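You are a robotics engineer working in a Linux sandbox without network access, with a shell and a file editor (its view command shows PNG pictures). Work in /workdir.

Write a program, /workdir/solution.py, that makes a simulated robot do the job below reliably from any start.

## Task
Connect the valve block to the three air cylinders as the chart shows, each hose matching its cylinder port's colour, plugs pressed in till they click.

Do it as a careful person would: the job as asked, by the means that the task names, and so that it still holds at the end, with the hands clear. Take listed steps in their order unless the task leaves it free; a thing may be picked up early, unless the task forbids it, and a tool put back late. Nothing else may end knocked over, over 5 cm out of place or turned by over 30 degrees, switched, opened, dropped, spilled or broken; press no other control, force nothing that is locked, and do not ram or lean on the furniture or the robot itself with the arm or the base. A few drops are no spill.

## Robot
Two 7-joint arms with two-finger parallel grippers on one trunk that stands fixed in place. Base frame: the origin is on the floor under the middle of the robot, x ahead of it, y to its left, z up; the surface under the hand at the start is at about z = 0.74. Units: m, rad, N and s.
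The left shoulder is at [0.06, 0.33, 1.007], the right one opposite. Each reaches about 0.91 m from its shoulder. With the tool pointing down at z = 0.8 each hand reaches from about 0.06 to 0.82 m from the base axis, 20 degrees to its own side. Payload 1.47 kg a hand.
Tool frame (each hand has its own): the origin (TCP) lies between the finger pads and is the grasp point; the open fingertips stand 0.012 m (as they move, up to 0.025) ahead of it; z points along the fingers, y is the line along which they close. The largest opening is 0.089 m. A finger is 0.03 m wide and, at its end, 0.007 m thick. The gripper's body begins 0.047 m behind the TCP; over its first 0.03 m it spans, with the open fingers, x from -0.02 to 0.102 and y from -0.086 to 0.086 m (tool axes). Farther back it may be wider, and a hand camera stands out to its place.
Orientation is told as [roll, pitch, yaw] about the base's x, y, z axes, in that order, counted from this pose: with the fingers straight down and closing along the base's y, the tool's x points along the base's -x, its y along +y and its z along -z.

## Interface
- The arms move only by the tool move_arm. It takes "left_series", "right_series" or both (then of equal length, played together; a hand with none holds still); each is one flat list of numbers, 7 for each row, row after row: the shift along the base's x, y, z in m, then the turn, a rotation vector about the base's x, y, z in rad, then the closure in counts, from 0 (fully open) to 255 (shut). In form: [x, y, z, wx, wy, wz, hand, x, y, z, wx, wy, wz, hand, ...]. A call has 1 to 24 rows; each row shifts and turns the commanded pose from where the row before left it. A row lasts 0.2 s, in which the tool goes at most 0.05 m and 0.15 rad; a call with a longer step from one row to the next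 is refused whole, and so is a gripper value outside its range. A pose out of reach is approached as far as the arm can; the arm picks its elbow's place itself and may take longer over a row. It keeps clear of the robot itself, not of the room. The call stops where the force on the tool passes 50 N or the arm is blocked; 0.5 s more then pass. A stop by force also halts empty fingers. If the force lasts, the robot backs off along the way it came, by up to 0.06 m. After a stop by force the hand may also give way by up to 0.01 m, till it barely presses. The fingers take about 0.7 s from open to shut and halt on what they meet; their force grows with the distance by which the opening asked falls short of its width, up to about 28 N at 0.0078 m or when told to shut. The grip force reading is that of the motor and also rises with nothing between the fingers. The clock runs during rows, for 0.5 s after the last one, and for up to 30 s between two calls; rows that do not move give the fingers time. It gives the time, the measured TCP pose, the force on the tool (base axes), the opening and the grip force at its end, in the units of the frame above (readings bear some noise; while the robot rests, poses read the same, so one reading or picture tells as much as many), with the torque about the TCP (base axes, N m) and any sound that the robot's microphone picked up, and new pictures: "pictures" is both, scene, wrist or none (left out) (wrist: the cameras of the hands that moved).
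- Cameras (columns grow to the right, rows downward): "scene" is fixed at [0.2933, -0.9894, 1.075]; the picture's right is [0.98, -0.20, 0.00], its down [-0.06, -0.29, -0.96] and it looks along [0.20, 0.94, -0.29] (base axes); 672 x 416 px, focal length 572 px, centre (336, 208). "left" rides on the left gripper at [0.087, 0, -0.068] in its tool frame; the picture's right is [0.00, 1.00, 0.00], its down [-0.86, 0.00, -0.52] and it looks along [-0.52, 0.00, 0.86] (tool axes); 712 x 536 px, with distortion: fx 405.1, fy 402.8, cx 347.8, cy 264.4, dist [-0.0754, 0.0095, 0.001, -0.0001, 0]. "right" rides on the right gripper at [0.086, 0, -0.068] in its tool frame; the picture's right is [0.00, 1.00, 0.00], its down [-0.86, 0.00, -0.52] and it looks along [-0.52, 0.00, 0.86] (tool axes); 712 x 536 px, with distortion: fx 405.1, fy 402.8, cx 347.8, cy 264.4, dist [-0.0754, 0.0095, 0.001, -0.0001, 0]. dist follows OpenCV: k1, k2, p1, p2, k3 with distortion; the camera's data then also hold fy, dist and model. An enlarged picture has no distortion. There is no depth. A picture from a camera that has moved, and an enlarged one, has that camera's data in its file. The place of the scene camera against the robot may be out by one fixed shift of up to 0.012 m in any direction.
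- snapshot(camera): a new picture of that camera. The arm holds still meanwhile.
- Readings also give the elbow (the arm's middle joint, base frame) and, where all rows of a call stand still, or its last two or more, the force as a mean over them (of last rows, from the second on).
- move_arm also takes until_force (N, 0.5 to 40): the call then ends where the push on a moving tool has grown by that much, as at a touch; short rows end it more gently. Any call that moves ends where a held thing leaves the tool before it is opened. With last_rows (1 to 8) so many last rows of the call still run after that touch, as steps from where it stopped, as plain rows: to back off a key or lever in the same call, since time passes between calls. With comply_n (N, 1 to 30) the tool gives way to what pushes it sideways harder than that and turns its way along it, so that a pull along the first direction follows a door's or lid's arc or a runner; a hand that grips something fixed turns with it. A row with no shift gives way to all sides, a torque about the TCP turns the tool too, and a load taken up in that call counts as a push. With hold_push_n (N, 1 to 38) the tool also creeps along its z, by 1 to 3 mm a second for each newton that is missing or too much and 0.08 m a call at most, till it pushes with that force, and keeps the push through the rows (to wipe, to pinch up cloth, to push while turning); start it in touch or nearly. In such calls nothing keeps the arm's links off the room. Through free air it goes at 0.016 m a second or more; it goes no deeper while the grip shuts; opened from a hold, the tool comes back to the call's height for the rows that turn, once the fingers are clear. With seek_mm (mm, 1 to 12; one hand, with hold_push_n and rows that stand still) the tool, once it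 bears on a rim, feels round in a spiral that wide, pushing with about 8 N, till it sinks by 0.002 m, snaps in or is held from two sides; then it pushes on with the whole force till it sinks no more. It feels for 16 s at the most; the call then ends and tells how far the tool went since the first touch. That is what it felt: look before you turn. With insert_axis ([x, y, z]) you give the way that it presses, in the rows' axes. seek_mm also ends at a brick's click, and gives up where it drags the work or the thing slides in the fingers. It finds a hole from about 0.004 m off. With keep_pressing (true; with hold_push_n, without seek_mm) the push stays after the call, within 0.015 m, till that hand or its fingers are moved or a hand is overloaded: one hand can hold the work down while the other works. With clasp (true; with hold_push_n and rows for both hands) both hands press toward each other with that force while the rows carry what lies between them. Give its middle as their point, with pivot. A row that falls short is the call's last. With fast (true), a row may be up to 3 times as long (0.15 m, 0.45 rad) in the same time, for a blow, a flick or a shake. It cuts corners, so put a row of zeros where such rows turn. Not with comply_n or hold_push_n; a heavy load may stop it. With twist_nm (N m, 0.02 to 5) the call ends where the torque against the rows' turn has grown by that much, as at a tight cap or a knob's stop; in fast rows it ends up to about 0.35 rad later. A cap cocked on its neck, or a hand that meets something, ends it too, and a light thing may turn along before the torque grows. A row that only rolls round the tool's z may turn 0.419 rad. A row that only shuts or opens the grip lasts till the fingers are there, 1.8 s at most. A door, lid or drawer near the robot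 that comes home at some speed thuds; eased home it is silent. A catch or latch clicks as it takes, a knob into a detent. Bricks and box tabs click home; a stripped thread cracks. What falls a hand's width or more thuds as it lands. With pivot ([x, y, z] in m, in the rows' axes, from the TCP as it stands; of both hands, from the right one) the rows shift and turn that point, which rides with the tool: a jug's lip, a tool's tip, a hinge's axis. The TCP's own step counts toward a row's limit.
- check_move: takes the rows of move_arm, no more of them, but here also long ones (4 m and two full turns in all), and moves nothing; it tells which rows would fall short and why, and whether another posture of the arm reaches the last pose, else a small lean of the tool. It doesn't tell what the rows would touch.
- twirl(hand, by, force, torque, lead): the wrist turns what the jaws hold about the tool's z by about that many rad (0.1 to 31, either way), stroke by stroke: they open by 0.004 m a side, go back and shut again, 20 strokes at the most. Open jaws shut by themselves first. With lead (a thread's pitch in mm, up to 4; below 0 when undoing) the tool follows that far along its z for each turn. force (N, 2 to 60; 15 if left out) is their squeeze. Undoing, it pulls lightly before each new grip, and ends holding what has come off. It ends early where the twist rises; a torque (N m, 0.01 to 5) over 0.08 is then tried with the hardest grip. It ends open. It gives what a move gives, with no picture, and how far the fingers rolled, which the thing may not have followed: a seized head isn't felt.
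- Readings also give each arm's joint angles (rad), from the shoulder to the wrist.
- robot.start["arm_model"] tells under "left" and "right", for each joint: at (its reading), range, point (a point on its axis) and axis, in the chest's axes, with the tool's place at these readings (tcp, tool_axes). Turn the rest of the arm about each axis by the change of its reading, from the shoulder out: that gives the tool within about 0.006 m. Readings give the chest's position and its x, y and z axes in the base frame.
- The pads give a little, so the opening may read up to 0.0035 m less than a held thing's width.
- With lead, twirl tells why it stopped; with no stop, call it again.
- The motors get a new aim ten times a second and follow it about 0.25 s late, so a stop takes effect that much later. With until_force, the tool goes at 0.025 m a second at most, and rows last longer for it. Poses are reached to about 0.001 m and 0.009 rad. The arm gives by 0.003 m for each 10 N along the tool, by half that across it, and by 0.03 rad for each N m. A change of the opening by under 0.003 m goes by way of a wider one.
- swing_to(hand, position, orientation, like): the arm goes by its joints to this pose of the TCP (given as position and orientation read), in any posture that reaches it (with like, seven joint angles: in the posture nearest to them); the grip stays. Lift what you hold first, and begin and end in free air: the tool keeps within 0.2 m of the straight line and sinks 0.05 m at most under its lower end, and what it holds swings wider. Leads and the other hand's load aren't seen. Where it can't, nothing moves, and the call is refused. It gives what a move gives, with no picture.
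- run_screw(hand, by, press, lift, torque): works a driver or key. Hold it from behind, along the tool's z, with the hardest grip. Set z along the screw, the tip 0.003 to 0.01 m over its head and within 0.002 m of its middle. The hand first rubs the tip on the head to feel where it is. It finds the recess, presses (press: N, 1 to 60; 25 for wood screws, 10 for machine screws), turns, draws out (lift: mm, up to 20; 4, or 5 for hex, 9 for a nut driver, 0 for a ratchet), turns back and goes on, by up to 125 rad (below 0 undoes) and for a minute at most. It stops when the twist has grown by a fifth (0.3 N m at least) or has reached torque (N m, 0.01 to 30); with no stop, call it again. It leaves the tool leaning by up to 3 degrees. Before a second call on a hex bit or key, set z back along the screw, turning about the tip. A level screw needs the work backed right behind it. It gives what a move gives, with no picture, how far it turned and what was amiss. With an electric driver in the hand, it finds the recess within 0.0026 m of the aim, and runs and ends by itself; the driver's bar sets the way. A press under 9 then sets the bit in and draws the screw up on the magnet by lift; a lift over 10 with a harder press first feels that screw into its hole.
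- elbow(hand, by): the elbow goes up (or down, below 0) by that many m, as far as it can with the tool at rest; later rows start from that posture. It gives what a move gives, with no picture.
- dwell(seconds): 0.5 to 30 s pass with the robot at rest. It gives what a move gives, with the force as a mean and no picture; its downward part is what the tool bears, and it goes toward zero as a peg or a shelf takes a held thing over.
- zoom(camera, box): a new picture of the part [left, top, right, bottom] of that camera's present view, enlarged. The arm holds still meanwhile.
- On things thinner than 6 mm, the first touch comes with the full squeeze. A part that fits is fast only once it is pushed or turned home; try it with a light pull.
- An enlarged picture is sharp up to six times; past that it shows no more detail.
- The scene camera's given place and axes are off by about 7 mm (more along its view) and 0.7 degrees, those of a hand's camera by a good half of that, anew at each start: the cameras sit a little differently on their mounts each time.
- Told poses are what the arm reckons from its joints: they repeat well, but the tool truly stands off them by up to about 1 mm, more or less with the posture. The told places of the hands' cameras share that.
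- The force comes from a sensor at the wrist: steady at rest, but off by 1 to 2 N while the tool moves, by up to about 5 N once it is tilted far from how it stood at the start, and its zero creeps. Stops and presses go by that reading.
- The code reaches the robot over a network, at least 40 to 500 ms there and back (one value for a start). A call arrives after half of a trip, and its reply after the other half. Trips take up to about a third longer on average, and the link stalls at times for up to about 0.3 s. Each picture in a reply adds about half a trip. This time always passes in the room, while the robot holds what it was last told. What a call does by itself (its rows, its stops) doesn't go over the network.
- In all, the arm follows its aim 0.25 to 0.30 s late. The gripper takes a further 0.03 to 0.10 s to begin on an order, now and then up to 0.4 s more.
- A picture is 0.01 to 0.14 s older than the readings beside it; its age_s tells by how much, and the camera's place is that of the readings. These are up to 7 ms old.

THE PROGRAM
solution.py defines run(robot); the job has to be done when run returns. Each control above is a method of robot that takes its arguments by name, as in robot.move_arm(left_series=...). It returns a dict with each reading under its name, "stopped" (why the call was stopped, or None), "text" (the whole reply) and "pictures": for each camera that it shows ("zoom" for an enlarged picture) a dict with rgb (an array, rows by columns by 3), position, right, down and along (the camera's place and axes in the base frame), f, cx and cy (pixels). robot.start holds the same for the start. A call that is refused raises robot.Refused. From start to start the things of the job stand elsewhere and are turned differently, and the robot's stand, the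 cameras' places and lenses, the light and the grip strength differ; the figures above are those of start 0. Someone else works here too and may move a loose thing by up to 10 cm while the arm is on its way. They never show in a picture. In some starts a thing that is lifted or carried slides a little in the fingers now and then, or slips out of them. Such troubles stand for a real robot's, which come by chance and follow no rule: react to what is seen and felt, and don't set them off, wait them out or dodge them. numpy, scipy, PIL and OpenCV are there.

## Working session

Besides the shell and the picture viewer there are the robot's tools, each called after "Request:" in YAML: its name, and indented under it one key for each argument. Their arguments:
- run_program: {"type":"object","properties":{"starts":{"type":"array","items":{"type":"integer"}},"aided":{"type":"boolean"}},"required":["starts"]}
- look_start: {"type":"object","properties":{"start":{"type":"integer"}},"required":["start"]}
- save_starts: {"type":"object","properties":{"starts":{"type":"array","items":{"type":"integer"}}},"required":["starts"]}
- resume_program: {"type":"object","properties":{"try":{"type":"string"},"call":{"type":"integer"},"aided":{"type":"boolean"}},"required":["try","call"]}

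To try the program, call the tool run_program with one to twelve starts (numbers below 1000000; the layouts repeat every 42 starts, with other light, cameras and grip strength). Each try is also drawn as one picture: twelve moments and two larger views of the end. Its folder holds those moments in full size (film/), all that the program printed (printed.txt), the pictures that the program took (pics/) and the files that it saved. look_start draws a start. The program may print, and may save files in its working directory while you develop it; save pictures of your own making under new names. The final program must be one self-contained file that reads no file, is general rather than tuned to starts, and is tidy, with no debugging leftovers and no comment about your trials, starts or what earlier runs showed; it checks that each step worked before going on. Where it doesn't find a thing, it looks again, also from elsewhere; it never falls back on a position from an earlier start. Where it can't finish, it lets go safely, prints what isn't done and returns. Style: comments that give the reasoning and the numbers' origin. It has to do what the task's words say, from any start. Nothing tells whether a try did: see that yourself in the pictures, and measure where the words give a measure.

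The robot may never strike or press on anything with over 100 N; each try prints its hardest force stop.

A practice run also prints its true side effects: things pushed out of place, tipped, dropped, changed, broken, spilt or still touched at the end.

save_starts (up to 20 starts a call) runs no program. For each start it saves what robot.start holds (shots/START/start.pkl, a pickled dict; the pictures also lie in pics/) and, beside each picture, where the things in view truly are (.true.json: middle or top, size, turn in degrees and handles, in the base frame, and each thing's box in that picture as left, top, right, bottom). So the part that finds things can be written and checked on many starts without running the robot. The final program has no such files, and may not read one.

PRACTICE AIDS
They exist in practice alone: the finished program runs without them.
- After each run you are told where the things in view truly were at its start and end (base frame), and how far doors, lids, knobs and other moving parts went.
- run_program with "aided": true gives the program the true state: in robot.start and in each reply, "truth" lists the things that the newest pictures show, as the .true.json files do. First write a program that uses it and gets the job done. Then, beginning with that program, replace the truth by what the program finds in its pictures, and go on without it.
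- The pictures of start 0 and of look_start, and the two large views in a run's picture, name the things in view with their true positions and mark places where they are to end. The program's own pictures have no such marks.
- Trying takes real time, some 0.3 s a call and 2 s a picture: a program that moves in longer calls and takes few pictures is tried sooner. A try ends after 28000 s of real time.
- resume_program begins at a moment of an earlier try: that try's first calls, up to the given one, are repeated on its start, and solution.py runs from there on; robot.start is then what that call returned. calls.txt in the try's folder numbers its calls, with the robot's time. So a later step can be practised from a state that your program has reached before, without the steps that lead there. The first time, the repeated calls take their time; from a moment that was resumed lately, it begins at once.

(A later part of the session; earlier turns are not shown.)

```bash
cd /workdir/dev; cat p/d_arm.py
```

```text
# ---------------------------------------------------------------- moving the arms

class Link:
    """The robot's controls, with the latest readings kept at hand."""

    def __init__(self, robot):
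        self.robot, self.readings = robot, dict(robot.start)

    def call(self, control, **arguments):
        try:
            reply = getattr(self.robot, control)(**arguments)
        except self.robot.Refused as refusal:
            raise Refusal(f"{control} was refused: {refusal}") from None
        self.readings.update(reply)
        return reply


class Arm:
    """One arm. Its postures are worked out and checked here, because long runs of rows let the
    elbow drift down toward the table."""

    # The weights keep the elbow up (joint 3) and the wrist unflipped (joints 5 and 7).
    POSTURE = np.array([0, 0, 1.0, 0, 0.25, 0, 0.1])
    LINK_RADII = np.array([0.075] * 4 + [0.06] * 3 + [0.05] * 2)
    CORNERS = np.array([corner for box in hand_boxes(0.03) for corner in itertools.product(*box.T)])

    def __init__(self, link, room, name):
        self.link, self.room, self.name = link, room, name
        self.side = 1 if name == "left" else -1
        start = link.robot.start
        model, chest = start["arm_model"][name], np.array(start["chest position"])
        self.at = np.array(model["at"])
        self.low, self.high = np.array(model["range"]).T
        self.low[1] = -1.0                  # farther back the elbow would near the wall
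        self.points, self.axes = np.array(model["point"]) + chest, unit(model["axis"])
        self.tool = np.array(model["tcp"]) + chest, np.array(model["tool_axes"]).T
        self.closure, self.snags = 0, 0
        self.camera, self.other = Camera(), None
        self.chance = np.random.default_rng(0)

    def reading(self, name):
        return np.array(self.link.readings[f"{self.name}_{name}"], float)

    def pose(self):
        angles = Rotation.from_euler("xyz", self.reading("orientation"))
        told = self.reading("position"), angles.as_matrix() @ DOWN
        return corrected(told, self.screws(self.joints()), self.camera.error[6:13])

    def screws(self, joints):
        """For each joint, how the last link turns and shifts per radian."""
        _, points, axes = self.forward(joints)
        return np.hstack([axes, np.cross(points, axes)])

    def joints(self):
        return self.reading("joint angles")

    def force(self):
        return self.reading("contact_force")

    def width(self):
        return float(self.reading("gripper_width"))

    def forward(self, joints):
        """The tool's pose and each joint's point and axis at these angles."""
        spin, shift, points, axes = np.eye(3), np.zeros(3), [], []
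        for point, axis, angle in zip(self.points, self.axes, joints - self.at):
            points.append(spin @ point + shift)
            axes.append(spin @ axis)
            step = turn(axes[-1] * angle)
            spin, shift = step @ spin, step @ (shift - points[-1]) + points[-1]
        return (spin @ self.tool[0] + shift, spin @ self.tool[1]), np.array(points), np.array(axes)

    def solve(self, pose, seed=None):
        """Joint angles for the pose by damped least squares, or None if it is out of reach."""
        wrist = pose[0] - 0.25 * pose[1][:, 2] - self.points[0]
        if norm(wrist) > 0.74:
            return None
        if seed is None:
            heading = np.arctan2(wrist[1], wrist[0]) * self.axes[0, 2]
            seed = np.array([heading, 0.3, 0, 1.9, 0, 0.5, 0])
        joints = seed
        for count in range(50):
            (position, axes), points, joint_axes = self.forward(joints)
            error = np.concatenate([pose[0] - position,
                                    0.3 * cv2.Rodrigues(pose[1] @ axes.T)[0].ravel()])
            jacobian = np.vstack([np.cross(joint_axes, position - points).T, 0.3 * joint_axes.T])
            damping = max(1e-3 * 0.6 ** count, 1e-6)
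            step = np.linalg.solve(jacobian.T @ jacobian + damping * np.diag(self.POSTURE + 0.5),
                                   jacobian.T @ error - damping * self.POSTURE * joints)
            size = np.abs(step).max()
            joints = np.clip(joints + step * min(1, 0.4 / max(size, 1e-9)),
                             self.low + 0.12, self.high - 0.12)
            if count > 10 and size < 5e-3:
                break
        return joints if norm(error) < 1e-3 else None

    def shapes(self, path):
        """For many postures at once: the tool's positions and axes, and the middles of spheres
        (LINK_RADII) that hold the arm from its elbow to the flange."""
        path = np.reshape(path, (-1, 7))
        spin, shift, points = np.eye(3)[None], np.zeros((1, 3)), []
        for point, axis, angles in zip(self.points, self.axes, (path - self.at).T):
            points.append(spin @ point + shift)
            spin = spin @ Rotation.from_rotvec(np.outer(angles, axis)).as_matrix()
            shift = points[-1] - spin @ point
        position, axes = spin @ self.tool[0] + shift, spin @ self.tool[1]
        back = [position - behind * axes[..., 2] for behind in (0.24, 0.19)]
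        return position, axes, np.stack([*np.linspace(points[3], points[4], 7), *back], 1)

    def link_gaps(self, middles):
        """The room left between the links and the fixed things, for each posture."""
        return (self.room.gaps(middles).reshape(len(middles), -1) - self.LINK_RADII).min(1)

    def gaps(self, position, axes, middles):
        """The room left between this arm and the fixed things or the other arm."""
        hand = position[:, None] + self.CORNERS @ axes.transpose(0, 2, 1)
        fixed = np.minimum(self.room.gaps(hand).reshape(len(hand), -1).min(1),
                           self.link_gaps(middles))
        posts = norm(hand_spheres(position, axes)[:, :, None] - self.room.posts).min(2, initial=9)
        fixed = np.minimum(fixed, (posts - HAND_RADII).min(1) - BARREL_R)
        other = self.other.shapes(self.other.joints())
        theirs = np.concatenate([other[2], hand_spheres(*other[:2])], 1)[0]
        mine = np.concatenate([middles, hand_spheres(position, axes)], 1)
        radii = np.append(self.LINK_RADII, HAND_RADII)
        apart = norm(mine[:, :, None] - theirs) - radii[:, None] - radii
        return np.minimum(fixed, apart.min((1, 2)) - 0.02)

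    def path_cost(self, path, wish):
        """What speaks against swinging through these postures; 100 or more forbids it."""
        legs = [np.linspace(a, b, 2 + int(np.abs(b - a).max() / 0.05)) for a, b in zip(path, path[1:])]
        position, axes, middles = self.shapes(np.concatenate(legs))
        gaps = self.gaps(position, axes, middles)
        # No nearer to anything than at the two ends, and in between 0.03 m off if possible.
        least = min(0.012, gaps[0] - 0.003, gaps[-1] - 0.003)
        lengths = np.append(0, norm(np.diff(position, axis=0)) + 0.002)
        cost = 100 * (gaps.min() < least) + lengths @ (1 + 200 * np.maximum(0.03 - gaps, 0))
        cost += 0.05 * sum(np.abs(b - a).max() + 1 for a, b in zip(path, path[1:]))
        cost += lengths @ self.room.brushing(position, axes, middles)
        # A swing may stray 0.2 m from the straight line and sink 0.05 m under its lower end.
        for leg in np.split(position, np.cumsum([len(leg) for leg in legs[:-1]], dtype=int)):
            astray = norm(leg[:, None] - np.linspace(leg[0], leg[-1], 20)).min(1).max()
            cost += 100 * (astray > 0.18 or leg[:, 2].min() < leg[[0, -1], 2].min() - 0.04)
        return cost + (lengths @ wish(position, axes) if wish else 0)

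    def stops(self, corners, joints, pace):
        """Postures that lead the tool through the corners to these joint angles, or None.

        The tool turns as it would in a single swing: early with a pace under 1, else late."""
        start, stops = self.joints(), []
        line = np.array([self.forward(start)[0][0], *corners, self.forward(joints)[0][0]])
        way = np.cumsum(norm(np.diff(line, axis=0)) + 0.01)
        for corner, share in zip(corners, (way / way[-1]) ** pace):
            seed = start + share * (joints - start)
            stops.append(self.solve((corner, self.forward(seed)[0][1]), seed))
            if stops[-1] is None:
                return None
        return stops + [joints]

    def route(self, joints, via, wish):
        """The postures on the way that costs least: straight, or with a corner near each end.

        The corners are drawn, up and back along the fingers, and the best ones varied."""
        start, chance = self.joints(), self.chance
        ends = self.forward(start)[0], self.forward(joints)[0]
        direct = norm(ends[1][0] - ends[0][0]) + 0.05 * np.abs(joints - start).max()
        least, best, corners = 100 if via else self.path_cost([start, joints], wish), [joints], None
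        for count in range(200):
            if least < (1.3 * direct + 0.15 + 0.003 * count if count < 90 else 100):
                break
            if corners is not None and count > 30 and count % 3:
                tried = corners + chance.normal(0, 0.02, (2, 3))
            else:
                tried = np.array([position + chance.uniform() * (
                    chance.uniform(0, 0.25) * Z - chance.uniform(0, 0.2) * axes[:, 2]
                    + chance.normal(0, 0.06, 3)) for position, axes in ends])
            stops = self.stops([tried[0], *via, tried[1]], joints, chance.lognormal(0, 0.5))
            cost = 999 if stops is None else self.path_cost([start, *stops], wish)
            if cost < least:
                least, best, corners = cost, stops, tried
        if least >= 100:
            raise Refusal(f"the {self.name} arm has no free way there")
        return best

    def travel(self, joints, via=(), wish=None):
        """Go to that posture, by way of the given points, if any.

        A swing stops only at 50 N, which can tear a hose off its plug. So a hand that holds
        a hose, or is near standing ones, feels its way by slow rows."""
        for stop in self.route(joints, via, wish):
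            start = self.joints()
            length = norm(np.diff(self.shapes(np.linspace(start, stop, 5))[0], axis=0)).sum()
            pieces = np.linspace(start, stop, 2 + int(max(length / 0.15, np.abs(stop - start).max() / 0.7)))
            felt = [self.holds() or self.room.brushing(*self.shapes(np.linspace(a, b, 5))).max() > 2
                    for a, b in zip(pieces, pieces[1:])]
            for piece, now, then in zip(pieces[1:], felt, felt[1:] + [True]):
                if now:
                    self.feel(piece)
                elif then:
                    self.swing(piece)
        self.snags = 0

    def feel(self, joints):
        """Go to a posture near by, unless something pulls. A hand that is caught again and again
        may pull harder: a plug leaves its port at 9 N and can be put back."""
        start, limit = self.pose(), min(8 + 5 * self.snags, 25)
        if self.slide(*self.forward(joints)[0], until_force=limit)["stopped"]:
            self.snags += 1
            self.slide(*start, until_force=limit)
            raise Trouble(f"the {self.name} hand is held back by a hose")
        if np.abs(self.joints() - joints).max() > 0.25:
            self.swing(joints)

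    def swing(self, joints, halvings=3):
        """The robot refuses some swings that turn the wrist far: these go in parts, or by rows."""
        pose = self.forward(joints)[0]
        position, axes = corrected(pose, self.screws(joints), -self.camera.error[6:13])
        angles = Rotation.from_matrix(axes @ DOWN).as_euler("xyz")
        try:
            reply = self.link.call("swing_to", hand=self.name, position=position.tolist(),
                                   orientation=angles.tolist(), like=joints.tolist())
        except Refusal:
            if halvings and np.abs(joints - self.joints()).max() > 0.3:
                self.swing((self.joints() + joints) / 2, halvings - 1)
                return self.swing(joints, halvings - 1)
            reply = self.slide(*pose, until_force=8)
        if reply["stopped"] or norm(self.pose()[0] - pose[0]) > 0.01:
            raise Trouble(f"the {self.name} arm was stopped on its way")

    def rows(self, rows, **options):
        series = [float(v) for row in rows for v in (*row, self.closure)]
        return self.link.call("move_arm", **{f"{self.name}_series": series}, **options)

    def slide(self, position, axes=None, step=0.02, **options):
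        """A short straight move by rows."""
        here, now = self.pose()
        change = np.concatenate([position - here, turn_between(now, now if axes is None else axes)])
        count = int(np.clip(np.ceil(max(norm(change[:3]) / step, norm(change[3:]) / 0.1)), 1, 24))
        return self.rows([change / count] * count, **options)

    def grip(self, width):
        """Open to that width (0.089 m over 255 counts, less steep near shut) or, with 0, shut."""
        self.closure = int(np.clip(round(255 - width / 0.00034), 0, 255))
        self.rows([np.zeros(6)])

    def holds(self):
        """Whether the shut fingers have something between them; a hose reads 0.003 m or more."""
        return self.closure == 255 and self.width() > 0.0015

    def park(self):
        """Up and to the side, out of the other arm's way."""
        pose = np.array([0.31, 0.33 * self.side, 1.10]), leaning(0, 0)
        if norm(self.pose()[0] - pose[0]) > 0.02:
            self.travel(self.solve(pose))

    def viewpoints(self, points, count, distances, lowest=45, known=0.0, blockers=NO_SPHERES):
        """Postures from which the camera places the points best.

        A view fixes a point across its line of sight, the better the nearer it is. Among drawn
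        poses, at these distances and at least that many degrees above the points, the one is
        taken each time that shrinks the points' ellipsoids of doubt most."""
        poses, news = [], []
        hand = [(self.other.pose(), self.other.width())]
        for _ in range(500 if len(points) > 12 else 1200):
            target = points[self.chance.integers(len(points), size=4)].mean(0)
            rise = np.degrees(np.arcsin(self.chance.uniform(np.sin(np.radians(lowest)), 1)))
            away = about(Z, self.chance.uniform(-180, 180)) @ about(Y, -rise) @ X
            eye = target + self.chance.uniform(*distances) * away
            pose = Camera.pose(eye, target, self.chance.uniform(-100, 100))
            if (self.room.gaps(pose[0]) < 0.05 or norm(pose[0] - self.points[0]) > 0.95
                    or pose[0][0] < 0.22 or self.side * pose[0][1] < -0.3):     # near the trunk
                continue
            rays, far = unit(points - eye), norm(points - eye)
            seen = Camera.shows(pose, points) & (self.room.reach(eye, rays, hand) > far - 0.005)
            offsets = blockers[:, :3] - eye
            along = np.clip(rays @ offsets.T, 0, far[:, None])
            seen &= (np.sum(offsets ** 2, 1) - 2 * along * (rays @ offsets.T) + along ** 2
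                     > blockers[:, 3] ** 2).all(1)
            poses.append(pose)
            news.append((np.eye(3) - rays[:, None] * rays[:, :, None])
                        * (seen / far ** 2)[:, None, None])
        news, chosen, solved = np.array(news), [], {}
        known = known + np.eye(3) * 0.1 / np.mean(distances) ** 2 + np.zeros((len(points), 1, 1))
        for _ in range(count if poses else 0):
            gains = (np.linalg.slogdet(known + news)[1] - np.linalg.slogdet(known)[1]).mean(1)
            here, options = chosen[-1] if chosen else self.joints(), []
            for index in np.argsort(-gains)[:(gains > 0).sum()]:
                if index not in solved:
                    solved[index] = self.free_posture(poses[index])
                if solved[index] is not None:
                    effort = np.abs(solved[index] - here).max() + self.POSTURE @ solved[index] ** 2
                    options.append((np.log(gains[index]) - 0.07 * effort, index))
                if len(options) == 10:
                    break
            if not options:
                break
            index = max(options)[1]
            chosen.append(solved[index])
            known, news[index] = known + news[index], 0
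        return chosen

    def free_posture(self, pose, brushing=False):
        """Joint angles for the pose if they leave 0.03 m of room all round, else None."""
        joints = self.solve(pose)
        if joints is None:
            return None
        shapes = self.shapes(joints)
        free = self.gaps(*shapes)[0] > 0.03 and (brushing or not self.room.brushing(*shapes)[0])
        return joints if free else None

    def tour(self, viewpoints, point=None, radius=None):
        """Pictures from the viewpoints, the nearest first; enlarged round a point, if given."""
        views, viewpoints = [], list(viewpoints)
        while viewpoints:
            viewpoints.sort(key=lambda stop: -np.abs(stop - self.joints()).max())
            try:
                self.travel(viewpoints.pop())
            except Trouble:
                continue                    # the other viewpoints may do
            views.append(self.close_up(point, radius) if radius else self.picture())
        return views

    def view(self, picture):
        hands = [(arm.pose(), arm.width()) for arm in (self, self.other)]
        view = View(picture, self.camera, self.pose()[1], self.screws(self.joints()), hands)
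        return view.shade(self.room)

    def picture(self):
        return self.view(self.link.call("snapshot", camera=self.name)["pictures"][self.name])

    def close_up(self, point, radius):
        """An enlarged picture of what lies within that radius of the point."""
        lens = self.link.robot.start["pictures"][self.name]
        right, down, depth = Camera.slopes(self.pose(), point)
        half = np.clip(lens["f"] * radius / depth, 45, 260) * np.array([4 / 3, 1])
        middle = np.array([lens["cx"], lens["cy"]]) + lens["f"] * np.array([right, down])
        middle = np.clip(middle, half, lens["rgb"].shape[1::-1] - half)
        box = [int(v) for v in (*(middle - half), *(middle + half))]
        return self.view(self.link.call("zoom", camera=self.name, box=box)["pictures"]["zoom"])
```

```bash
cd /workdir/dev; cat p/g_plan.py; cat p/c_room.py
```

```text
# ---------------------------------------------------------------- choosing grips and approaches

OPENING = 0.026                 # 6 mm of play on each side of a barrel
OUTLINE = hand_points(OPENING)
ANGLES = (56, 62, 68)           # between fingers and pin: with less the hand's body meets the hose,
#                                 with more it meets the fixture once the plug is upright
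BEHIND = 0.0035                 # the pads keep off this much of the barrel, to let it go home
BITES = (0.009, 0.0072, 0.0056, 0.004)      # 0.0056 is the most that the table allows
HOSE_BITES = (0.008, 0.004, 0.002, 0.0005, -0.001)
HOVER = 0.02                    # height of the pin's tip over its port before the last descent
HOLDING, LATCH = 0.006, 0.009   # depths of the pin: the port holds it, it meets the latch
# Aims round a port, along and across the hand. The chamfer catches a pin from 1.3 mm off, and
# the camera that watches from the side is least sure across.
SEARCH = np.array([(0, 0, 0), (0, 2, 0), (0, -2, 0), (2, 0, 0), (-2, 0, 0), (0, 4, 0), (0, -4, 0)]) / 1000


def gripping(plug, angle, roll, behind, bite):
    """The tool's pose for a grip on the barrel.

    The tool leans back over the hose so that its z makes the angle with the pin, and is rolled
    round the plug. The pads' leading corner lies that far behind the barrel's face, and their
    lowest corner reaches by the bite past the barrel's axis."""
    way = plug.way
    up = about(way, roll) @ unit(Z + 1e-3 * X - way * (way @ (Z + 1e-3 * X)))
    cos, sin = np.cos(np.radians(angle)), np.sin(np.radians(angle))
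    x, z = -sin * way - cos * up, cos * way - sin * up
    corner = plug.at(PIN_L + behind) + (max(0.030 * cos, 0) - bite) * up
    return corner + 0.015 * x - 0.025 * z, np.array([x, np.cross(z, x), z]).T


def crowding(pose, width, spheres):
    """How deep (m) the hand stands in the spheres."""
    if not len(spheres):
        return 0.0
    return max(0.0, (spheres[:, 3] - hand_gaps(pose, width, spheres[:, :3]).min(1)).max())


def pinching(pose, spheres):
    """Whether any of the spheres lies between the pads' faces, and might be taken along."""
    local = np.abs((spheres[:, :3] - pose[0]) @ pose[1] - (0, 0, 0.004)) - (.015, OPENING / 2, .021)
    return (spheres[:, 3] - local.max(1)).max(initial=0) > 0.001


def grips(arm, plug, angles, behind, bites, solid, soft):
    """The free grips on a plug as (cost, pose, joints 0.05 m above it), the best first.

    Solid spheres (plugs) may not be met; soft ones (hoses) may be brushed at a cost.
    The angles come with their costs, the bites in order of preference; the last is a makeshift."""
    solid, soft = (s[norm(s[:, :3] - plug.tip) < 0.3] for s in (solid, soft))
    found = []
    for angle, roll in itertools.product(angles, range(-180, 180, 15)):
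        options = []
        for rank, bite in enumerate(bites):
            pose = position, axes = gripping(plug, angle, roll, behind, bite)
            above = [position + height * Z for height in (0, 0.012, 0.025, 0.05)]
            if axes[2, 2] < -0.45 and not pinching(pose, solid) and all(
                    arm.room.gaps(point + OUTLINE @ axes.T).min() > 0.001
                    and crowding((point, axes), OPENING, solid) < 0.001 for point in above):
                near = soft[norm(soft[:, :3] - position) < 0.04]
                options.append((0.1 * rank + (bite == bites[-1]) + 2 * pinching(pose, soft)
                                + 60 * crowding(pose, OPENING, soft)
                                + 200 * crowding(pose, OPENING, near), pose))
        if not options:
            continue
        cost, (position, axes) = min(options, key=lambda option: option[0])
        joints = arm.solve((position, axes))
        high = None if joints is None else arm.solve((position + 0.05 * Z, axes), joints)
        if high is not None and arm.link_gaps(arm.shapes([joints, high])[2]).min() > 0.005:
            found.append((cost + angles[angle] + abs(axes[2, 1]), (position, axes), high))
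    return sorted(found, key=lambda grip: grip[0])


def in_hand(colour, angle):
    """A plug in the tool frame, as the usual grip at that angle holds it."""
    plug = Plug(colour, np.zeros(3), X)
    return plug.seen_from(gripping(plug, angle, 0, BEHIND, 0.0056))


def centred(held):
    """A held plug moved into the middle plane between the pads, as closing them does."""
    return Plug(held.colour, held.tip * (1, 0, 1), held.way * (1, 0, 1))


def upright(held, tip, azimuth):
    """The tool's pose that stands the held plug upright with its tip there."""
    axes = leaning(azimuth, np.degrees(np.arctan2(-held.way[0], held.way[2])))
    return tip - axes @ held.tip, axes


def entries(arm, held, key, solid, soft, azimuths=range(-90, 91, 10), depth=PIN_L):
    """The free ways into a port as (cost, azimuth, joints at the outer point), the best first.

    The hand comes in like a spear from the outer point, so that it parts standing hoses
    and can leave the same way."""
    port, found = arm.room.ports[key], []
    for azimuth in azimuths:
        back = -about(Z, azimuth) @ X
        outer = port + HOVER * Z + (0.05 if key[0] == "valve" else 0.11) * (back + 0.4 * Z)
        tips = [port - depth * Z, port + HOVER * Z, (port + HOVER * Z + outer) / 2, outer]
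        poses = [upright(held, tip, azimuth) for tip in tips]
        pins = np.linspace(tips[1], outer, 12)
        body = OUTLINE[OUTLINE[:, 2] < -0.02]
        gap = arm.room.gaps(poses[0][0] + body @ poses[0][1].T).min()
        if len(solid):
            gap = min(gap, (norm(pins[:, None] - solid[:, :3]) - solid[:, 3]).min() - BARREL_R,
                      *((hand_gaps(pose, OPENING, solid[:, :3]).min(1) - solid[:, 3]).min()
                        for pose in poses))
        low = arm.solve(poses[0]) if gap > 0.002 else None
        joints = None if low is None else arm.solve(poses[-1], low)
        if joints is None or np.abs(joints - low).max() > 0.9:
            continue
        if arm.link_gaps(arm.shapes([low, joints])[2]).min() < 0.005:
            continue
        brushed = sum((hand_gaps(pose, OPENING, soft[:, :3]).min(1) < 0.008).sum() for pose in poses)
        wanted = -arm.side * (10 if key[0] == "valve" else 40)
        cost = 150 * max(0.012 - gap, 0) + 0.02 * brushed + abs(azimuth - wanted) / 100
        cost += 0.3 * np.abs(joints - low).max() + 0.5 * abs(low[2])
        found.append((cost, azimuth, joints))
    return sorted(found, key=lambda entry: entry[0])


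def level(held, goal):
    """The tool's pose that lays the held plug like the goal, fingers as steep as they can be."""
    def frame(way, down):
        side = unit(np.cross(way, down))
        return np.array([way, side, np.cross(way, side)]).T

    axes = frame(goal.way, -Z) @ frame(held.way, Z).T
    position = goal.tip - axes @ held.tip
    lowest = (position + OUTLINE @ axes.T)[:, 2].min()
    return position + max(TABLE + 0.002 - lowest, 0) * Z, axes


def resting_places(arm, colour, reach, anchor, others):
    """Places for a plug on the arm's side of the table where it can take it up again, the best
    first. The hose is held at that reach behind the plug's tip; the anchor is the port that
    holds its other end, if any; others are spheres to keep away from."""
    room, places = arm.room, []
    for _ in range(1000):
        tip = room.place(arm.chance.uniform(-0.04, 0.18), arm.side * arm.chance.uniform(0.17, 0.48),
                         TABLE + BARREL_R)
        if anchor is None:
            twist = arm.chance.uniform(-110, 110)
            way, cost = about(Z, twist) @ -X, abs(twist) / 80
        else:
            # A hose lies slack, and stays put, if its plug points away at about 0.27 m.
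            out, twist = (tip - anchor) * (1, 1, 0), arm.chance.uniform(-50, 50)
            way, cost = about(Z, twist) @ unit(out), ((norm(out) - 0.27) / 0.05) ** 2 + abs(twist) / 60
        plug = Plug(colour, tip, way)
        line = plug.at(np.array([0, 0.02, 0.04, 0.07, 0.11, max(reach, 0.11)])) + 0.02 * Z
        free = min(norm(line[:3, None] - others[:, :3]).min(initial=9), 0.06)
        clear = min(room.gaps(line + 0.01 * Z).min(), 0.035)
        # A released plug springs aside, so the wrist should have 0.1 m of its reach to spare.
        stretch = norm(plug.at(max(reach, 0.17)) + 0.21 * Z - arm.points[0]) - 0.62
        places.append((cost + 80 * (0.06 - free) + 200 * (0.035 - clear) + 40 * max(stretch, 0), plug))
    for _, plug in sorted(places, key=lambda place: place[0])[:250]:
        position, axes = gripping(plug, ANGLES[0], 0, BEHIND, 0.0056)
        if arm.free_posture((position + 0.04 * Z, axes), brushing=True) is not None:
            yield plug


# ---------------------------------------------------------------- what the hands may not hit

def hand_boxes(width):
    """The hand as boxes (low corner, high corner) in the tool frame, at a small opening.

    The fingers come first. Their sizes are the task's; the rest was measured in pictures of
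    one hand taken by the other."""
    w = width / 2
    finger = [(-.015, .015, w, w + .007, -.017, .025),          # pad
              (-.008, .008, w, w + .0135, -.020, .016),         # its backing
              (-.015, .015, w, w + .020, -.050, -.016),         # links
              (-.007, .007, w, w + .051, -.075, -.035)]         # knuckle
    boxes = [b for f in finger for b in (f, f[:2] + (-f[3], -f[2]) + f[4:])]
    boxes += [(-.030, .030, -.052, .052, -.100, -.047),         # body
              (-.037, .037, -.052, .052, -.190, -.100),
              (-.056, -.030, -.016, .016, -.122, -.082),        # block on its back
              (.072, .107, -.013, .013, -.101, -.066),          # camera
              (.035, .080, -.006, .006, -.130, -.087)]          # and its stalk
    return np.array(boxes).reshape(-1, 3, 2).transpose(0, 2, 1)


def hand_points(width):
    """Points along the edges of the hand's boxes."""
    points = []
    for low, high in hand_boxes(width):
        counts = np.ceil((high - low) / 0.012).astype(int)
        index = np.indices(counts + 1).reshape(3, -1).T
        on_edge = ((index == 0) | (index == counts)).sum(1) >= 2
        points.append(low + index[on_edge] / counts * (high - low))
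    return np.concatenate(points)


def hand_gaps(pose, width, points):
    """Distances from points (rows) to the hand's boxes (columns), below 0 inside."""
    local = ((np.reshape(points, (-1, 3)) - pose[0]) @ pose[1])[:, None]
    boxes = hand_boxes(width)
    out = np.maximum(boxes[:, 0] - local, local - boxes[:, 1])
    return norm(np.maximum(out, 0)) + np.minimum(out.max(2), 0)


HAND_RADII = np.array([.03, .06, .055, .025])


def hand_spheres(position, axes):
    """The fingers, the body (twice) and the camera as spheres (HAND_RADII), for many poses."""
    middles = np.array([(0, 0, 0), (0, 0, -.07), (0, 0, -.13), (.087, 0, -.085)])
    return position[:, None] + middles @ axes.transpose(0, 2, 1)


def box_planes(low, high, origin, axes):
    """The outward normals and the offsets of a box's six faces."""
    normals = np.concatenate([axes.T, -axes.T])
    return normals, normals @ origin + np.concatenate([high, -np.array(low)])


class Room:
    """The fixed things, each as a solid bounded by six planes."""

    def __init__(self):
        self.hoses = np.zeros((0, 3))       # points on the hoses that stand up from the table
        self.posts = np.zeros((0, 3))       # the tops of the plugs that stand in ports
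        self.clear()

    def clear(self):
        self.normals, self.offsets = np.zeros((0, 6, 3)), np.zeros((0, 6))
        self.origin, self.axes, self.ports = np.zeros(3), np.eye(3), {}
        self.add_box((0.2, -2, 0), (2, 2, TABLE))

    def add(self, normals, offsets):
        self.normals = np.concatenate([self.normals, [normals]])
        self.offsets = np.concatenate([self.offsets, [offsets]])

    def add_box(self, low, high):
        self.add(*box_planes(low, high, self.origin, self.axes))

    def add_fixture(self, x, y, yaw):
        """Valve block, cylinders and what stands round the table, measured from the valve row."""
        self.origin, self.axes = np.array([x, y, 0.0]), turn(yaw * Z)
        self.ports = {key: self.place(x, y, PORT_Z) for key, (x, y) in PORTS.items()}
        self.add_box((-.033, -.126, 0), (.024, .126, PORT_Z))
        self.add_box((-.058, -.112, 0), (0, .112, PORT_Z - .004))        # solenoids
        self.add_box((-.018, -.151, 0), (.010, .151, TABLE + .005))      # screw tabs
        for y in (-.095, 0, .095):
            self.add_box((.062, y - .024, 0), (.197, y + .024, PORT_Z + .001))
            self.add_box((.190, y - .010, 0), (.240, y + .010, PORT_Z - .010))   # piston rod
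        self.add_box((.112, -.143, 0), (.146, .143, TABLE + .005))
        self.add_box((-2, .600, 0), (2, 2, 3))                           # walls
        self.add_box((.555, -2, 0), (2, 2, 3))
        self.add_box((-2, .535, 1.05), (2, 2, 3))        # a margin for the elbow's wide housing
        self.add_box((-.135, -2, 0), (2, -.720, 1.0))                    # things on the next table

    def add_chart(self, corner, axes, width, height):
        """The leaning board with all that is behind it; axes: along, up and out of its face."""
        along, up, out = axes.T
        back, top = -unit(out * [1, 1, 0]), corner + height * up
        normals = np.array([out, along, -along, Z, back, -back])
        points = [corner, corner + width * along, corner, top, top + 0.05 * back, corner]
        self.add(normals, np.sum(normals * points, 1) + 0.005)

    def place(self, x, y, z):
        return self.origin + self.axes @ (x, y, z)

    def local(self, points):
        return (points - self.origin) @ self.axes

    def gaps(self, points):
        """Each point's distance from the nearest solid (a little short of it near edges)."""
        planes = np.reshape(points, (-1, 3)) @ self.normals.reshape(-1, 3).T - self.offsets.ravel()
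        return planes.reshape(len(planes), -1, 6).max(2).min(1)

    def reach(self, eye, rays, hands=()):
        """How far each ray runs from the eye before it meets one of the hands, which are given
        as (pose, opening), or a solid other than the table."""
        solids = list(zip(self.normals[1:], self.offsets[1:]))
        for pose, width in hands:
            solids += [box_planes(low - 0.001, high + 0.001, *pose) for low, high in hand_boxes(width)]
        flat = rays.reshape(-1, 3).T.astype(np.float32)
        reach = np.full(flat.shape[1], 9, np.float32)
        for normals, offsets in solids:
            slope = normals.astype(np.float32) @ flat + np.float32(1e-9)
            meets = (offsets - normals @ eye).astype(np.float32)[:, None] / slope
            enter = np.where(slope < 0, meets, -9).max(0)
            leave = np.where(slope > 0, meets, 9).min(0)
            reach = np.where((0 < enter) & (enter < leave), np.minimum(reach, enter), reach)
        return reach.reshape(rays.shape[:-1])

    def brushing(self, position, axes, middles):
        """For each of many poses, a cost per metre of way for brushing through standing hoses.

        These sway and are not always seen, so all the space that they may fill counts too."""
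        spheres = np.concatenate([hand_spheres(position, axes), middles[:, -3:]], 1)
        radii = np.append(HAND_RADII, [.06, .05, .05])
        near = radii + 0.02 - norm(spheres[:, :, None] - self.hoses).min(2, initial=9)
        out = np.abs(self.local(spheres) - (.08, 0, .86)) - (.11, .19, .125)
        within = radii - norm(np.maximum(out, 0)) - np.minimum(out.max(2), 0)
        return 200 * np.maximum(near, 0).max(1) + 150 * np.maximum(within, 0).max(1) * any(self.posts.flat)
```

```bash
cd /workdir/dev; cat log.py rs.py x3.py sm.sh lg.sh pp.py; ./sm.sh '027_*' | cut -c1-1500
```

```text
# ======== development logging (not part of the final program)
import builtins, time, json, traceback, sys
_f=open('log.txt','a'); _meta=open('meta.jsonl','a'); NC=[0]; STACK=['']; LK=[None]
np.set_printoptions(precision=4,suppress=True,linewidth=220)
def log(*a): builtins.print('%4d %6.1f'%(NC[0],LK[0].readings['t'] if LK[0] else 0),' '*len(STACK),*a,file=_f); _f.flush()
def meta(**k): _meta.write(json.dumps(k,default=lambda o:o.tolist())+'\n'); _meta.flush()
def things():
    T=LK[0].readings.get('truth'); return (T['things'] if isinstance(T,dict) else T) or []
def near_truth(p):
    T=[t for t in things() if 'plug' in t['name']]
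    if not T: return ''
    t=min(T,key=lambda t:norm(p.at(.021)-t['centre'])); return 'err %s tilt %d/%d'%(np.round((p.at(.021)-t['centre'])*1e3,1),t['tilt'],np.degrees(np.arccos(abs(p.way[2]))))
_call=Link.call; PR=[]
def call(s,control,**kw):
    if LK[0] is None: meta(model=s.robot.start['arm_model'],chest=s.robot.start['chest position'])
    LK[0]=s; q0=[s.readings[h+'_joint angles'] for h in('left','right')]
    try: r=_call(s,control,**kw)
    except Refusal as e:
        log('REFUSED',str(e)[:60],kw.get('hand'),np.round(q0[kw.get('hand')=='right'],2),np.round(kw.get('like',0),2)); meta(swing=kw,q0=q0,q1=None,tag=STACK[-1]); raise
    NC[0]+=1
    if control=='swing_to':
        q1=r[kw['hand']+'_joint angles']; meta(swing=kw,q0=q0,q1=q1,tag=STACK[-1],call=NC[0])
        if np.abs(np.array(q1)-kw['like']).max()>0.35: log('POSTURE',np.round(q1,2),np.round(kw['like'],2))
        if norm(np.array(r[kw['hand']+'_position'])-kw['position'])>0.009: log('EARLY',np.round(r[kw['hand']+'_position'],3),'for',np.round(kw['position'],3))
    if control in('snapshot','zoom'): meta(n=NC[0],tag=STACK[-1],camera=kw['camera'],r={k:v for k,v in s.readings.items() if k not in('pictures','text','arm_model') and 'times' not in k})
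    heard=[l for l in r['text'].split('\n') if 'heard' in l]
    h=kw.get('hand') or ('left' if 'left_series' in kw else 'right')
    if STACK[-1]=='press': PR.append((r[h+'_position'][2],r[h+'_contact_force'],'S' if heard else ''))
    elif r['stopped'] or heard: log('STOP',control,(r['stopped'] or '')[:170],heard,r.get(h+'_contact_force'))
    return r
Link.call=call
def P(p): return p if not isinstance(p,Plug) else '<%s %s %s %.2f>'%(p.port or '',np.round(p.middle(),3),np.round(p.way,2),p.misfit)
def wrap(name,before=None,after=None):
    f=getattr(Job,name)
    def g(s,*a,**k):
        if before: log(name,before(s,*a))
        STACK.append(name)
        try: r=f(s,*a,**k)
        except Trouble as e:
            if name=='step': log('TROUBLE',e)
            raise
        finally: STACK.pop()
        if after: after(s,r,*a)
        return r
    setattr(Job,name,g)
def scene(s,P0=None,half=0.3):
    sc=LK[0].robot.start['pictures']['scene']; d=(s.room.place(0.08,0,0.86) if P0 is None else P0)-sc['position']; z=d@sc['along']; u=sc['cx']+sc['f']*(d@sc['right'])/z; v=sc['cy']+sc['f']*(d@sc['down'])/z
    w=min(335,max(56,sc['f']*half/z)); h=w*0.618; u=np.clip(u,w,672-w); v=np.clip(v,h,416-h); STACK.append('scene'); LK[0].call('zoom',camera='scene',box=[int(x) for x in(u-w,v-h,u+w,v+h)]); STACK.pop()
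_furnish=Job.furnish
def furnish(s,place,chart):
    _furnish(s,place,chart); meta(cal=[place]+[a.camera.error for a in s.arms.values()],cast=[None if a.camera.cast is None else [float(x) for x in a.camera.cast] for a in s.arms.values()],chart=[chart.corner,chart.axes]); log('furnish',place,chart.corner-s.room.origin)
Job.furnish=furnish
def surveyed(s,r):
    for a in s.arms.values(): log(np.round(a.camera.error*1e3,1))
    log(s.wanted)
def looked(s,r,c):
    meta(look=c,upto=NC[0],views=len(s.views[c]),seated=[[*k,v] for k,v in s.seated.items()],hoses=[dict(plugs=[[p.colour,p.tip,p.way,p.port] for p in h.plugs],course=np.round(h.course,4),margin=h.margin) for h in s.all_hoses()])
    for h in s.hoses[c]:
        if len(h.ports)==1: log('  free end',h.ports,[(np.round(s.room.local(p.middle()),2).tolist(),np.round(p.way,1).tolist()) for p in h.plugs if not p.port])
    for h in s.hoses[c]: log('  hose m=%.0f'%h.margin,*[P(p) for p in h.plugs],'under' if any(h.lies_under(o) for o in s.all_hoses()) else '','top %.2f'%h.course[:,2].max())
    if s.seated: log('  rises',' '.join('%s%d:%.1f/%.1f'%(k[0][0],k[1],*(np.array(rise_in_port(s.views[c],s.room,v,k))*[1e3,1])) for k,v in s.seated.items()))
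wrap('step'); wrap('survey',after=surveyed); wrap('look',lambda s,c:c,looked)
wrap('connect',lambda s,e,k:(len(e),k))
wrap('take_plug',lambda s,a,p,pose,q:(a.name,P(p),'angle %.0f'%np.degrees(np.arccos(p.way@pose[1][:,2])),np.round(q,1)),lambda s,r,a,*_:log('  held',np.round(r.tip*1e3,1),np.round(r.way,2),'w',a.width()))
wrap('close_on',after=lambda s,r,a,*_:log('  shut w',a.width(),'F',a.reading('contact_force')))
wrap('press_in',lambda s,a,h,k,az:(k,az,np.round(a.joints(),1)),lambda s,*_:scene(s))
wrap('measure',after=lambda s,r,a,h:log('  measured d',np.round((r.tip-h.tip)*1e3,1),'dpitch %.1f'%np.degrees(np.cross(h.way,r.way)[1]),near_truth(r.carried(a.pose()))))
_press=Job.press
def press(s,a,h):
    PR.clear(); F0=a.force(); p0=a.pose(); STACK.append('press')
    try: r=_press(s,a,h)
    finally: STACK.pop()
    t=h.carried(a.pose()).tip; k=min(s.room.ports,key=lambda k:norm(s.room.ports[k]-t)); e=s.room.ports[k]-t; y=a.pose()[1][:,1]
    log('  PRESS',a.name,r[0],'depth %.1f'%(r[1]*1e3),'off along %.1f across %.1f'%(e@np.cross(y,Z)*1e3,e@y*1e3),'Fend',np.round(a.force()-F0,1),'|',' '.join('%.0f/%.0f%s'%((p0[0][2]-z)*1e3,f[2]-F0[2],c) for z,f,c in PR))
    if not r[0]: scene(s,t,0.1)
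    return r
Job.press=press
wrap('let_go',lambda s,a:scene(s,a.pose()[0]+0.05*Z,0.25) or '')
wrap('shift',lambda s,h,p,d:(h.colour,P(p),d)); wrap('lay_down',lambda s,a,h,an:(a.name,np.round(h.tip,3)),lambda s,r,a,*_:(log('  laid',a.pose()[0]),scene(s,a.pose()[0])))
wrap('sweep',lambda s,*a:''); wrap('seize',lambda s,*a:a); wrap('pull_out',lambda s,k:k); wrap('check_seats',lambda s:'')
_fit=fit_plug
def fit_plug(views,guess,*a):
    p=_fit(views,guess,*a)
    if STACK[-1]=='take_plug': log('  refit',np.round((p.tip-guess.tip)*1e3,1),'%.2f'%p.misfit,np.round(plug_misfit(views[-1:],p.colour,p.tip[None],p.way[None])[0,0],2),near_truth(p))
    if STACK[-1]=='measure': log('  watch misfit %.2f'%p.misfit,'sight',np.round(views[-1].axes[:,2],2),'%.2f'%norm(views[-1].position-p.tip))
    return p
_rise=rise_in_port
def rise_in_port(views,room,c,k):
    r=_rise(views,room,c,k)
    if STACK[-1]=='check_seats': log('  seat',k,np.round(r[0]*1e3,1),np.round(r[1],2))
    return r
FE=[]
_slide=Arm.slide
def feel(s,q):
    F0=s.force(); start, limit = s.pose(), min(8 + 5 * s.snags, 25)
    def slide(s,*a,**k):
        r=_slide(s,*a,**k)
        if not done:
            done.append(1); j=s.joints(); path=s.shapes(np.linspace(j,q,9))[0]
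            FE.append('%.2f/%.0f/%.0f'%(np.abs(j-q).max(),norm(path-path[0]).max()*1e3,norm(s.force()-F0))); meta(felt=q,got=j,hand=s.name,call=NC[0],F=s.force()-F0,stopped=r['stopped'])
        return r
    done=[]; Arm.slide=slide
    try: return _feel(s,q)
    finally: Arm.slide=_slide
_feel=Arm.feel; Arm.feel=feel
_travel=Arm.travel
def travel(s,q,*a):
    FE.clear(); t=LK[0].readings['t'] if LK[0] else 0
    try: return _travel(s,q,*a)
    except Trouble as e: log('  travel:',e,np.round(s.room.local(s.pose()[0]),2),'to',np.round(s.room.local(s.forward(q)[0][0]),2)); raise
    finally:
        if FE: log('  felt',s.name,'%.0fs'%(LK[0].readings['t']-t),*FE)
Arm.travel=travel
_step=Job.step; LIMIT=globals().get('LIMIT',70); TR=[0,0]
class Enough(Exception): pass
def step(s):
    TR[1]+=1
    if TR[1]>LIMIT or TR[0]>20: raise Enough()
    try: return _step(s)
    except Trouble: TR[0]+=1; raise
Job.step=step
_run=run
def run(robot):
    t=time.time()
    try: _run(robot); log('END real %d s'%(time.time()-t))
    except Enough: log('ENOUGH real %d s'%(time.time()-t))
    except Exception: log('CRASH',traceback.format_exc())
"rs.py RUN CALL LIMIT [extra.py]: solution.py that resumes a logged run"
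from off import *
import subprocess,base64
run,call,limit=sys.argv[1],int(sys.argv[2]),sys.argv[3]
R=Run(run); job=R.at(call); seated=dict(job.seated); last=max([l['upto'] for l in R.looks if l['upto']<=call]+[0]); key=None
for l in open(R.dir+'/log.txt'):
    if not l.split() or not l.split()[0].isdigit(): continue
    n=int(l.split()[0])
    if l.split()[2:3]==["[('red',"]: wanted=eval(l.split(None,2)[2])
    m=re.search(r"press_in \((\(.*?\))",l)
    if m: key=eval(m[1])
    if last<=n<=call and 'PRESS' in l and 'True' in l: seated[key]=next(w[0] for w in wanted if key in w)
c=[c for c in R.all if 'cal' in c][-1]; m0=next(m for m in R.all if 'model' in m); L=[l for l in R.looks if l['upto']<=call][-1]
lens={h:{k:v for k,v in json.load(open(glob.glob(R.dir+f'/pics/000_{h}.json')[0])).items()} for h in('left','right','scene')}
S=dict(cal=c,m0=m0,seated=list(seated.items()),wanted=wanted,hoses=L['hoses'],lens=lens,call=call)
subprocess.run(['./mk.sh',limit])
open('/workdir/solution.py','a').write('''
S=%r
class Proxy:
    def __init__(s,r):
        s.r=r; s.start=dict(r.start); s.start['arm_model']=S['m0']['model']; s.start['chest position']=S['m0']['chest']
        s.start['pictures']={h:dict(v,rgb=np.zeros((536,712,3))) for h,v in S['lens'].items()}
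    def __getattr__(s,n): return getattr(s.r,n)
_init=Job.__init__
def init(j,robot):
    _init(j,Proxy(robot)); c=S['cal']; NC[0]=S['call']
    for a,e,k in zip(j.arms.values(),c['cal'][1:],c['cast']):
        a.camera.error=np.array(e); a.camera.cast=k; a.closure=255 if a.width()<0.02 else int(round(255-OPENING/0.00034))
    ch=Chart.__new__(Chart); ch.corner,ch.axes=map(np.array,c['chart']); LK[0]=a.link; meta(model=S['m0']['model'],chest=S['m0']['chest']); j.furnish(c['cal'][0],ch)
    j.seated=dict(S['seated']); j.wanted=S['wanted']; log(j.wanted)
    for h in S['hoses']:
        P_=[Plug(c,t,w,tuple(p) if p else None) for c,t,w,p in h['plugs']]; j.hoses[P_[0].colour].append(Hose(P_,np.array(h['course']),h['margin']))
    j.note_obstacles()
Job.__init__=init
'''%S+(open(sys.argv[4]).read() if len(sys.argv)>4 else ''))
print(seated)
def run(robot):
  try:
    job=Job(robot); arm=job.arms['red']
    for k in range(9):
        try: arm.park(); log('parked'); scene(job); break
        except Trouble as e: log('trouble',e,arm.force(),job.room.local(arm.pose()[0])); scene(job)
  except Exception: log('CRASH',traceback.format_exc())
#!/bin/bash
# one-line-per-event summary
python3 - "$@" <<'P'
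import sys,re,glob
for run in sys.argv[1:]:
  for f in sorted(glob.glob(f'/workdir/runs/{run}/log.txt')):
    o=[]
    for l in open(f):
        w=l.split()
        if len(w)<3 or not w[0].isdigit(): continue
        m=re.search(r"press_in \(\('(\w+)', (\d)\), (-?\d+)",l)
        if m: o.append(f"{m[1][0]}{m[2]}:")
        elif w[2]=='PRESS': o[-1]+='+' if 'True' in l else '-' if float(w[6])<6 else 'D'
        elif w[2]=='sweep': o[-1]+='~'
        elif w[2] in('shift','pull_out','seize','check_seats'): o.append(w[2][:5]+'@'+w[0])
        elif w[2]=='TROUBLE': o.append('[%s %s]'%(w[0],' '.join(w[3:]).replace('the ','')[:34]))
        elif w[2]=='STOP' and 'heard' in l: o.append('{%s %s}'%(w[0],re.search(r"heard: ([^']*)",l)[1]))
        elif w[2]=='STOP' and 'swing' in l: o.append('{%s swingstop}'%w[0])
        elif w[2] in('END','ENOUGH','CRASH'): o.append(' '.join(w[2:5]))
    print(f.split('/')[-2],' '.join(o))
P
#!/bin/bash
# brief log: lg.sh RUN [width] [from-call] [to-call]
sed -e "s/it sank and bears again, or is held from two sides; the com//" /workdir/runs/$1/log.txt | awk -v a=${3:-41} -v b=${4:-99999} '!($1+0>0) || ($1>=a && $1<=b)' | grep -v -e "hose m=" -e "watch misfit" -e "shut w" -e " held " -e let_go -e refit -e furnish -e rises -e " seat (" -e "EARLY .t: " -e "measured d" -e POSTURE -e REFUSED -e "^  *File" -e "~" -e "^    [a-z]" | sed -e 's/array//g' -e 's/swing_to was refused: it found no way there; nothing moved//' -e 's/  */ /g' -e "s/'//g" -e 's/, (\[.*\]))$/)/' -e "s,; the commanded pose.*got,," -e "s, (the readings are.*measured one,," -e "s,the force on the tool ,F ," | cut -c1-${2:-170}
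"python3 dev/pp.py run cols scale n1 n2 ... (call numbers, or a-b[:tag])"
import sys,glob,json; sys.path.insert(0,'/workdir/dev')
from mont import mont
import cv2
run,cols,sc=sys.argv[1],int(sys.argv[2]),float(sys.argv[3])
F={int(f.split('/')[-1].split('_')[0]):f for f in glob.glob(f'/workdir/runs/{run}/pics/*.png')}
M=[json.loads(l) for l in open(f'/workdir/runs/{run}/meta.jsonl')]; M=[m for m in M if 'n' in m]
N=sorted(n for n in F if n>0); file={m['n']:F[n] for m,n in zip(M,N)}
ims=[]
for a in sys.argv[4:]:
    a,_,tag=a.partition(':'); lo,_,hi=a.partition('-'); lo=int(lo); hi=int(hi or lo)
    for m in M:
        if lo<=m['n']<=hi and (not tag or m['tag'] in tag.split(',')) and m['n'] in file:
            im=cv2.imread(file[m['n']])[...,::-1].copy(); cv2.putText(im,f"{m['n']} {m['tag']}",(5,25),0,0.9,(255,255,0),2); ims.append(im)
mont(ims,cols,'/workdir/view/a.png',sc)
027_start1 
027_start10 v1:+ r0:+ v2:+ [217 fingers did not close on barrel] b2:+ v5:+ r1:+ v0:+ b1: [486 plug has slid too far in fingers] b1:+ r2:+ shift@602 v4:+ b0:+ v3:+ check@798 END real 4018
027_start11 v1:+ r0:+ v2:+ b2:-+ v5:+ r1:+ v0:+ b1:+ r2:+ v4:+ shift@603 b0:+ v3:-+ check@764 END real 3937
027_start13 shift@67 [76 hose is caught somewhere] v1:+ shift@142 [153 hose is caught somewhere] r0:+ v2:+ [296 fingers did not close on barrel] [319 fingers met something on their way] shift@337 b2:+ shift@416 [427 hose is caught somewhere] shift@441 [452 hose is caught somewhere] {482 thud} [483 right hand is held back by a hose] [520 right hand is held back by a hose] shift@532 [543 hose is caught somewhere] shift@559 [570 hose is caught somewhere] shift@586 [597 hose is caught somewhere] [628 right hand is held back by a hose] [658 right hand is held back by a hose] {684 thud} [685 right hand is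 held back by a hose] v5:--+ r1: [804 plug has slid too far in fingers] r1:+ v0:+ [927 fingers did not close on barrel] {955 thud} [956 left hand is held back by a hose] b1:+ shift@1019 [1029 hose is caught somewhere] shift@1045 [1055 hose is caught somewhere] shift@1070 [1080 hose is caught somewhere] shift@1094 [1104 hose is caught somewhere] ENOUGH real 5579
027_start2 
027_start22 v1:+ r0:+ v2:+ [221 fingers did not close on barrel] b2:-~+ v5:+ r1:+ v0:+ [456 fingers did not close on barrel] b1:+ r2:+ v4:+ b0:+ v3:+ check@743 END real 3739
027_start24 
027_start31 v1:+ r0:+ v2:+ [227 fingers did not close on barrel] b2:+ v5:+ r1:+ v0:+ [457 fingers did not close on barrel] b1:+ r2:+ v4:+ b0:----+ [740 fingers did not close on barrel] v3:+ check@822 END real 4092
027_start4 
027_start6 v1:+ r0:+ v2:-+ b2:+ v5:+ r1:+ v0:+ b1:+ r2:+ v4:+ b0:+ [607 right arm was stopped on its way] [608 right arm was stopped on its way] [609 right arm was stopped on its way] [610 right arm was stopped on its way] [611 right arm was stopped on its way] [612 right arm was stopped on its way] [613 right arm was stopped on its way] [614 right arm was stopped on its way] v3:-+ check@707 END real 3549
027_start7 v1:+ shift@120 r0:+ v2:+ shift@233 shift@260 shift@289 b2:+ v5:--+ r1:+ v0:----+ b1:+ r2:+ shift@672 shift@700 v4:+ [768 right arm has no free way there] shift@785 b0:+ v3:+ check@936 END real 4240
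027_start8 shift@67 v1:+ r0:+ v2:+ [253 hose slipped out of fingers] [278 fingers did not close on barrel] [307 fingers did not close on barrel] shift@325 [332 hose slipped out of fingers] [363 fingers did not close on barrel] pull_@389 seize@389 {396 pop} v2:+ b2:+ v5:+ r1:+ [618 fingers did not close on barrel] v0:+ b1:+ r2:+ shift@784 v4:+ [861 fingers did not close on barrel] [882 fingers did not close on barrel] shift@899 shift@929 shift@959 b0:+ v3:+ check@1106 END real 5126
```

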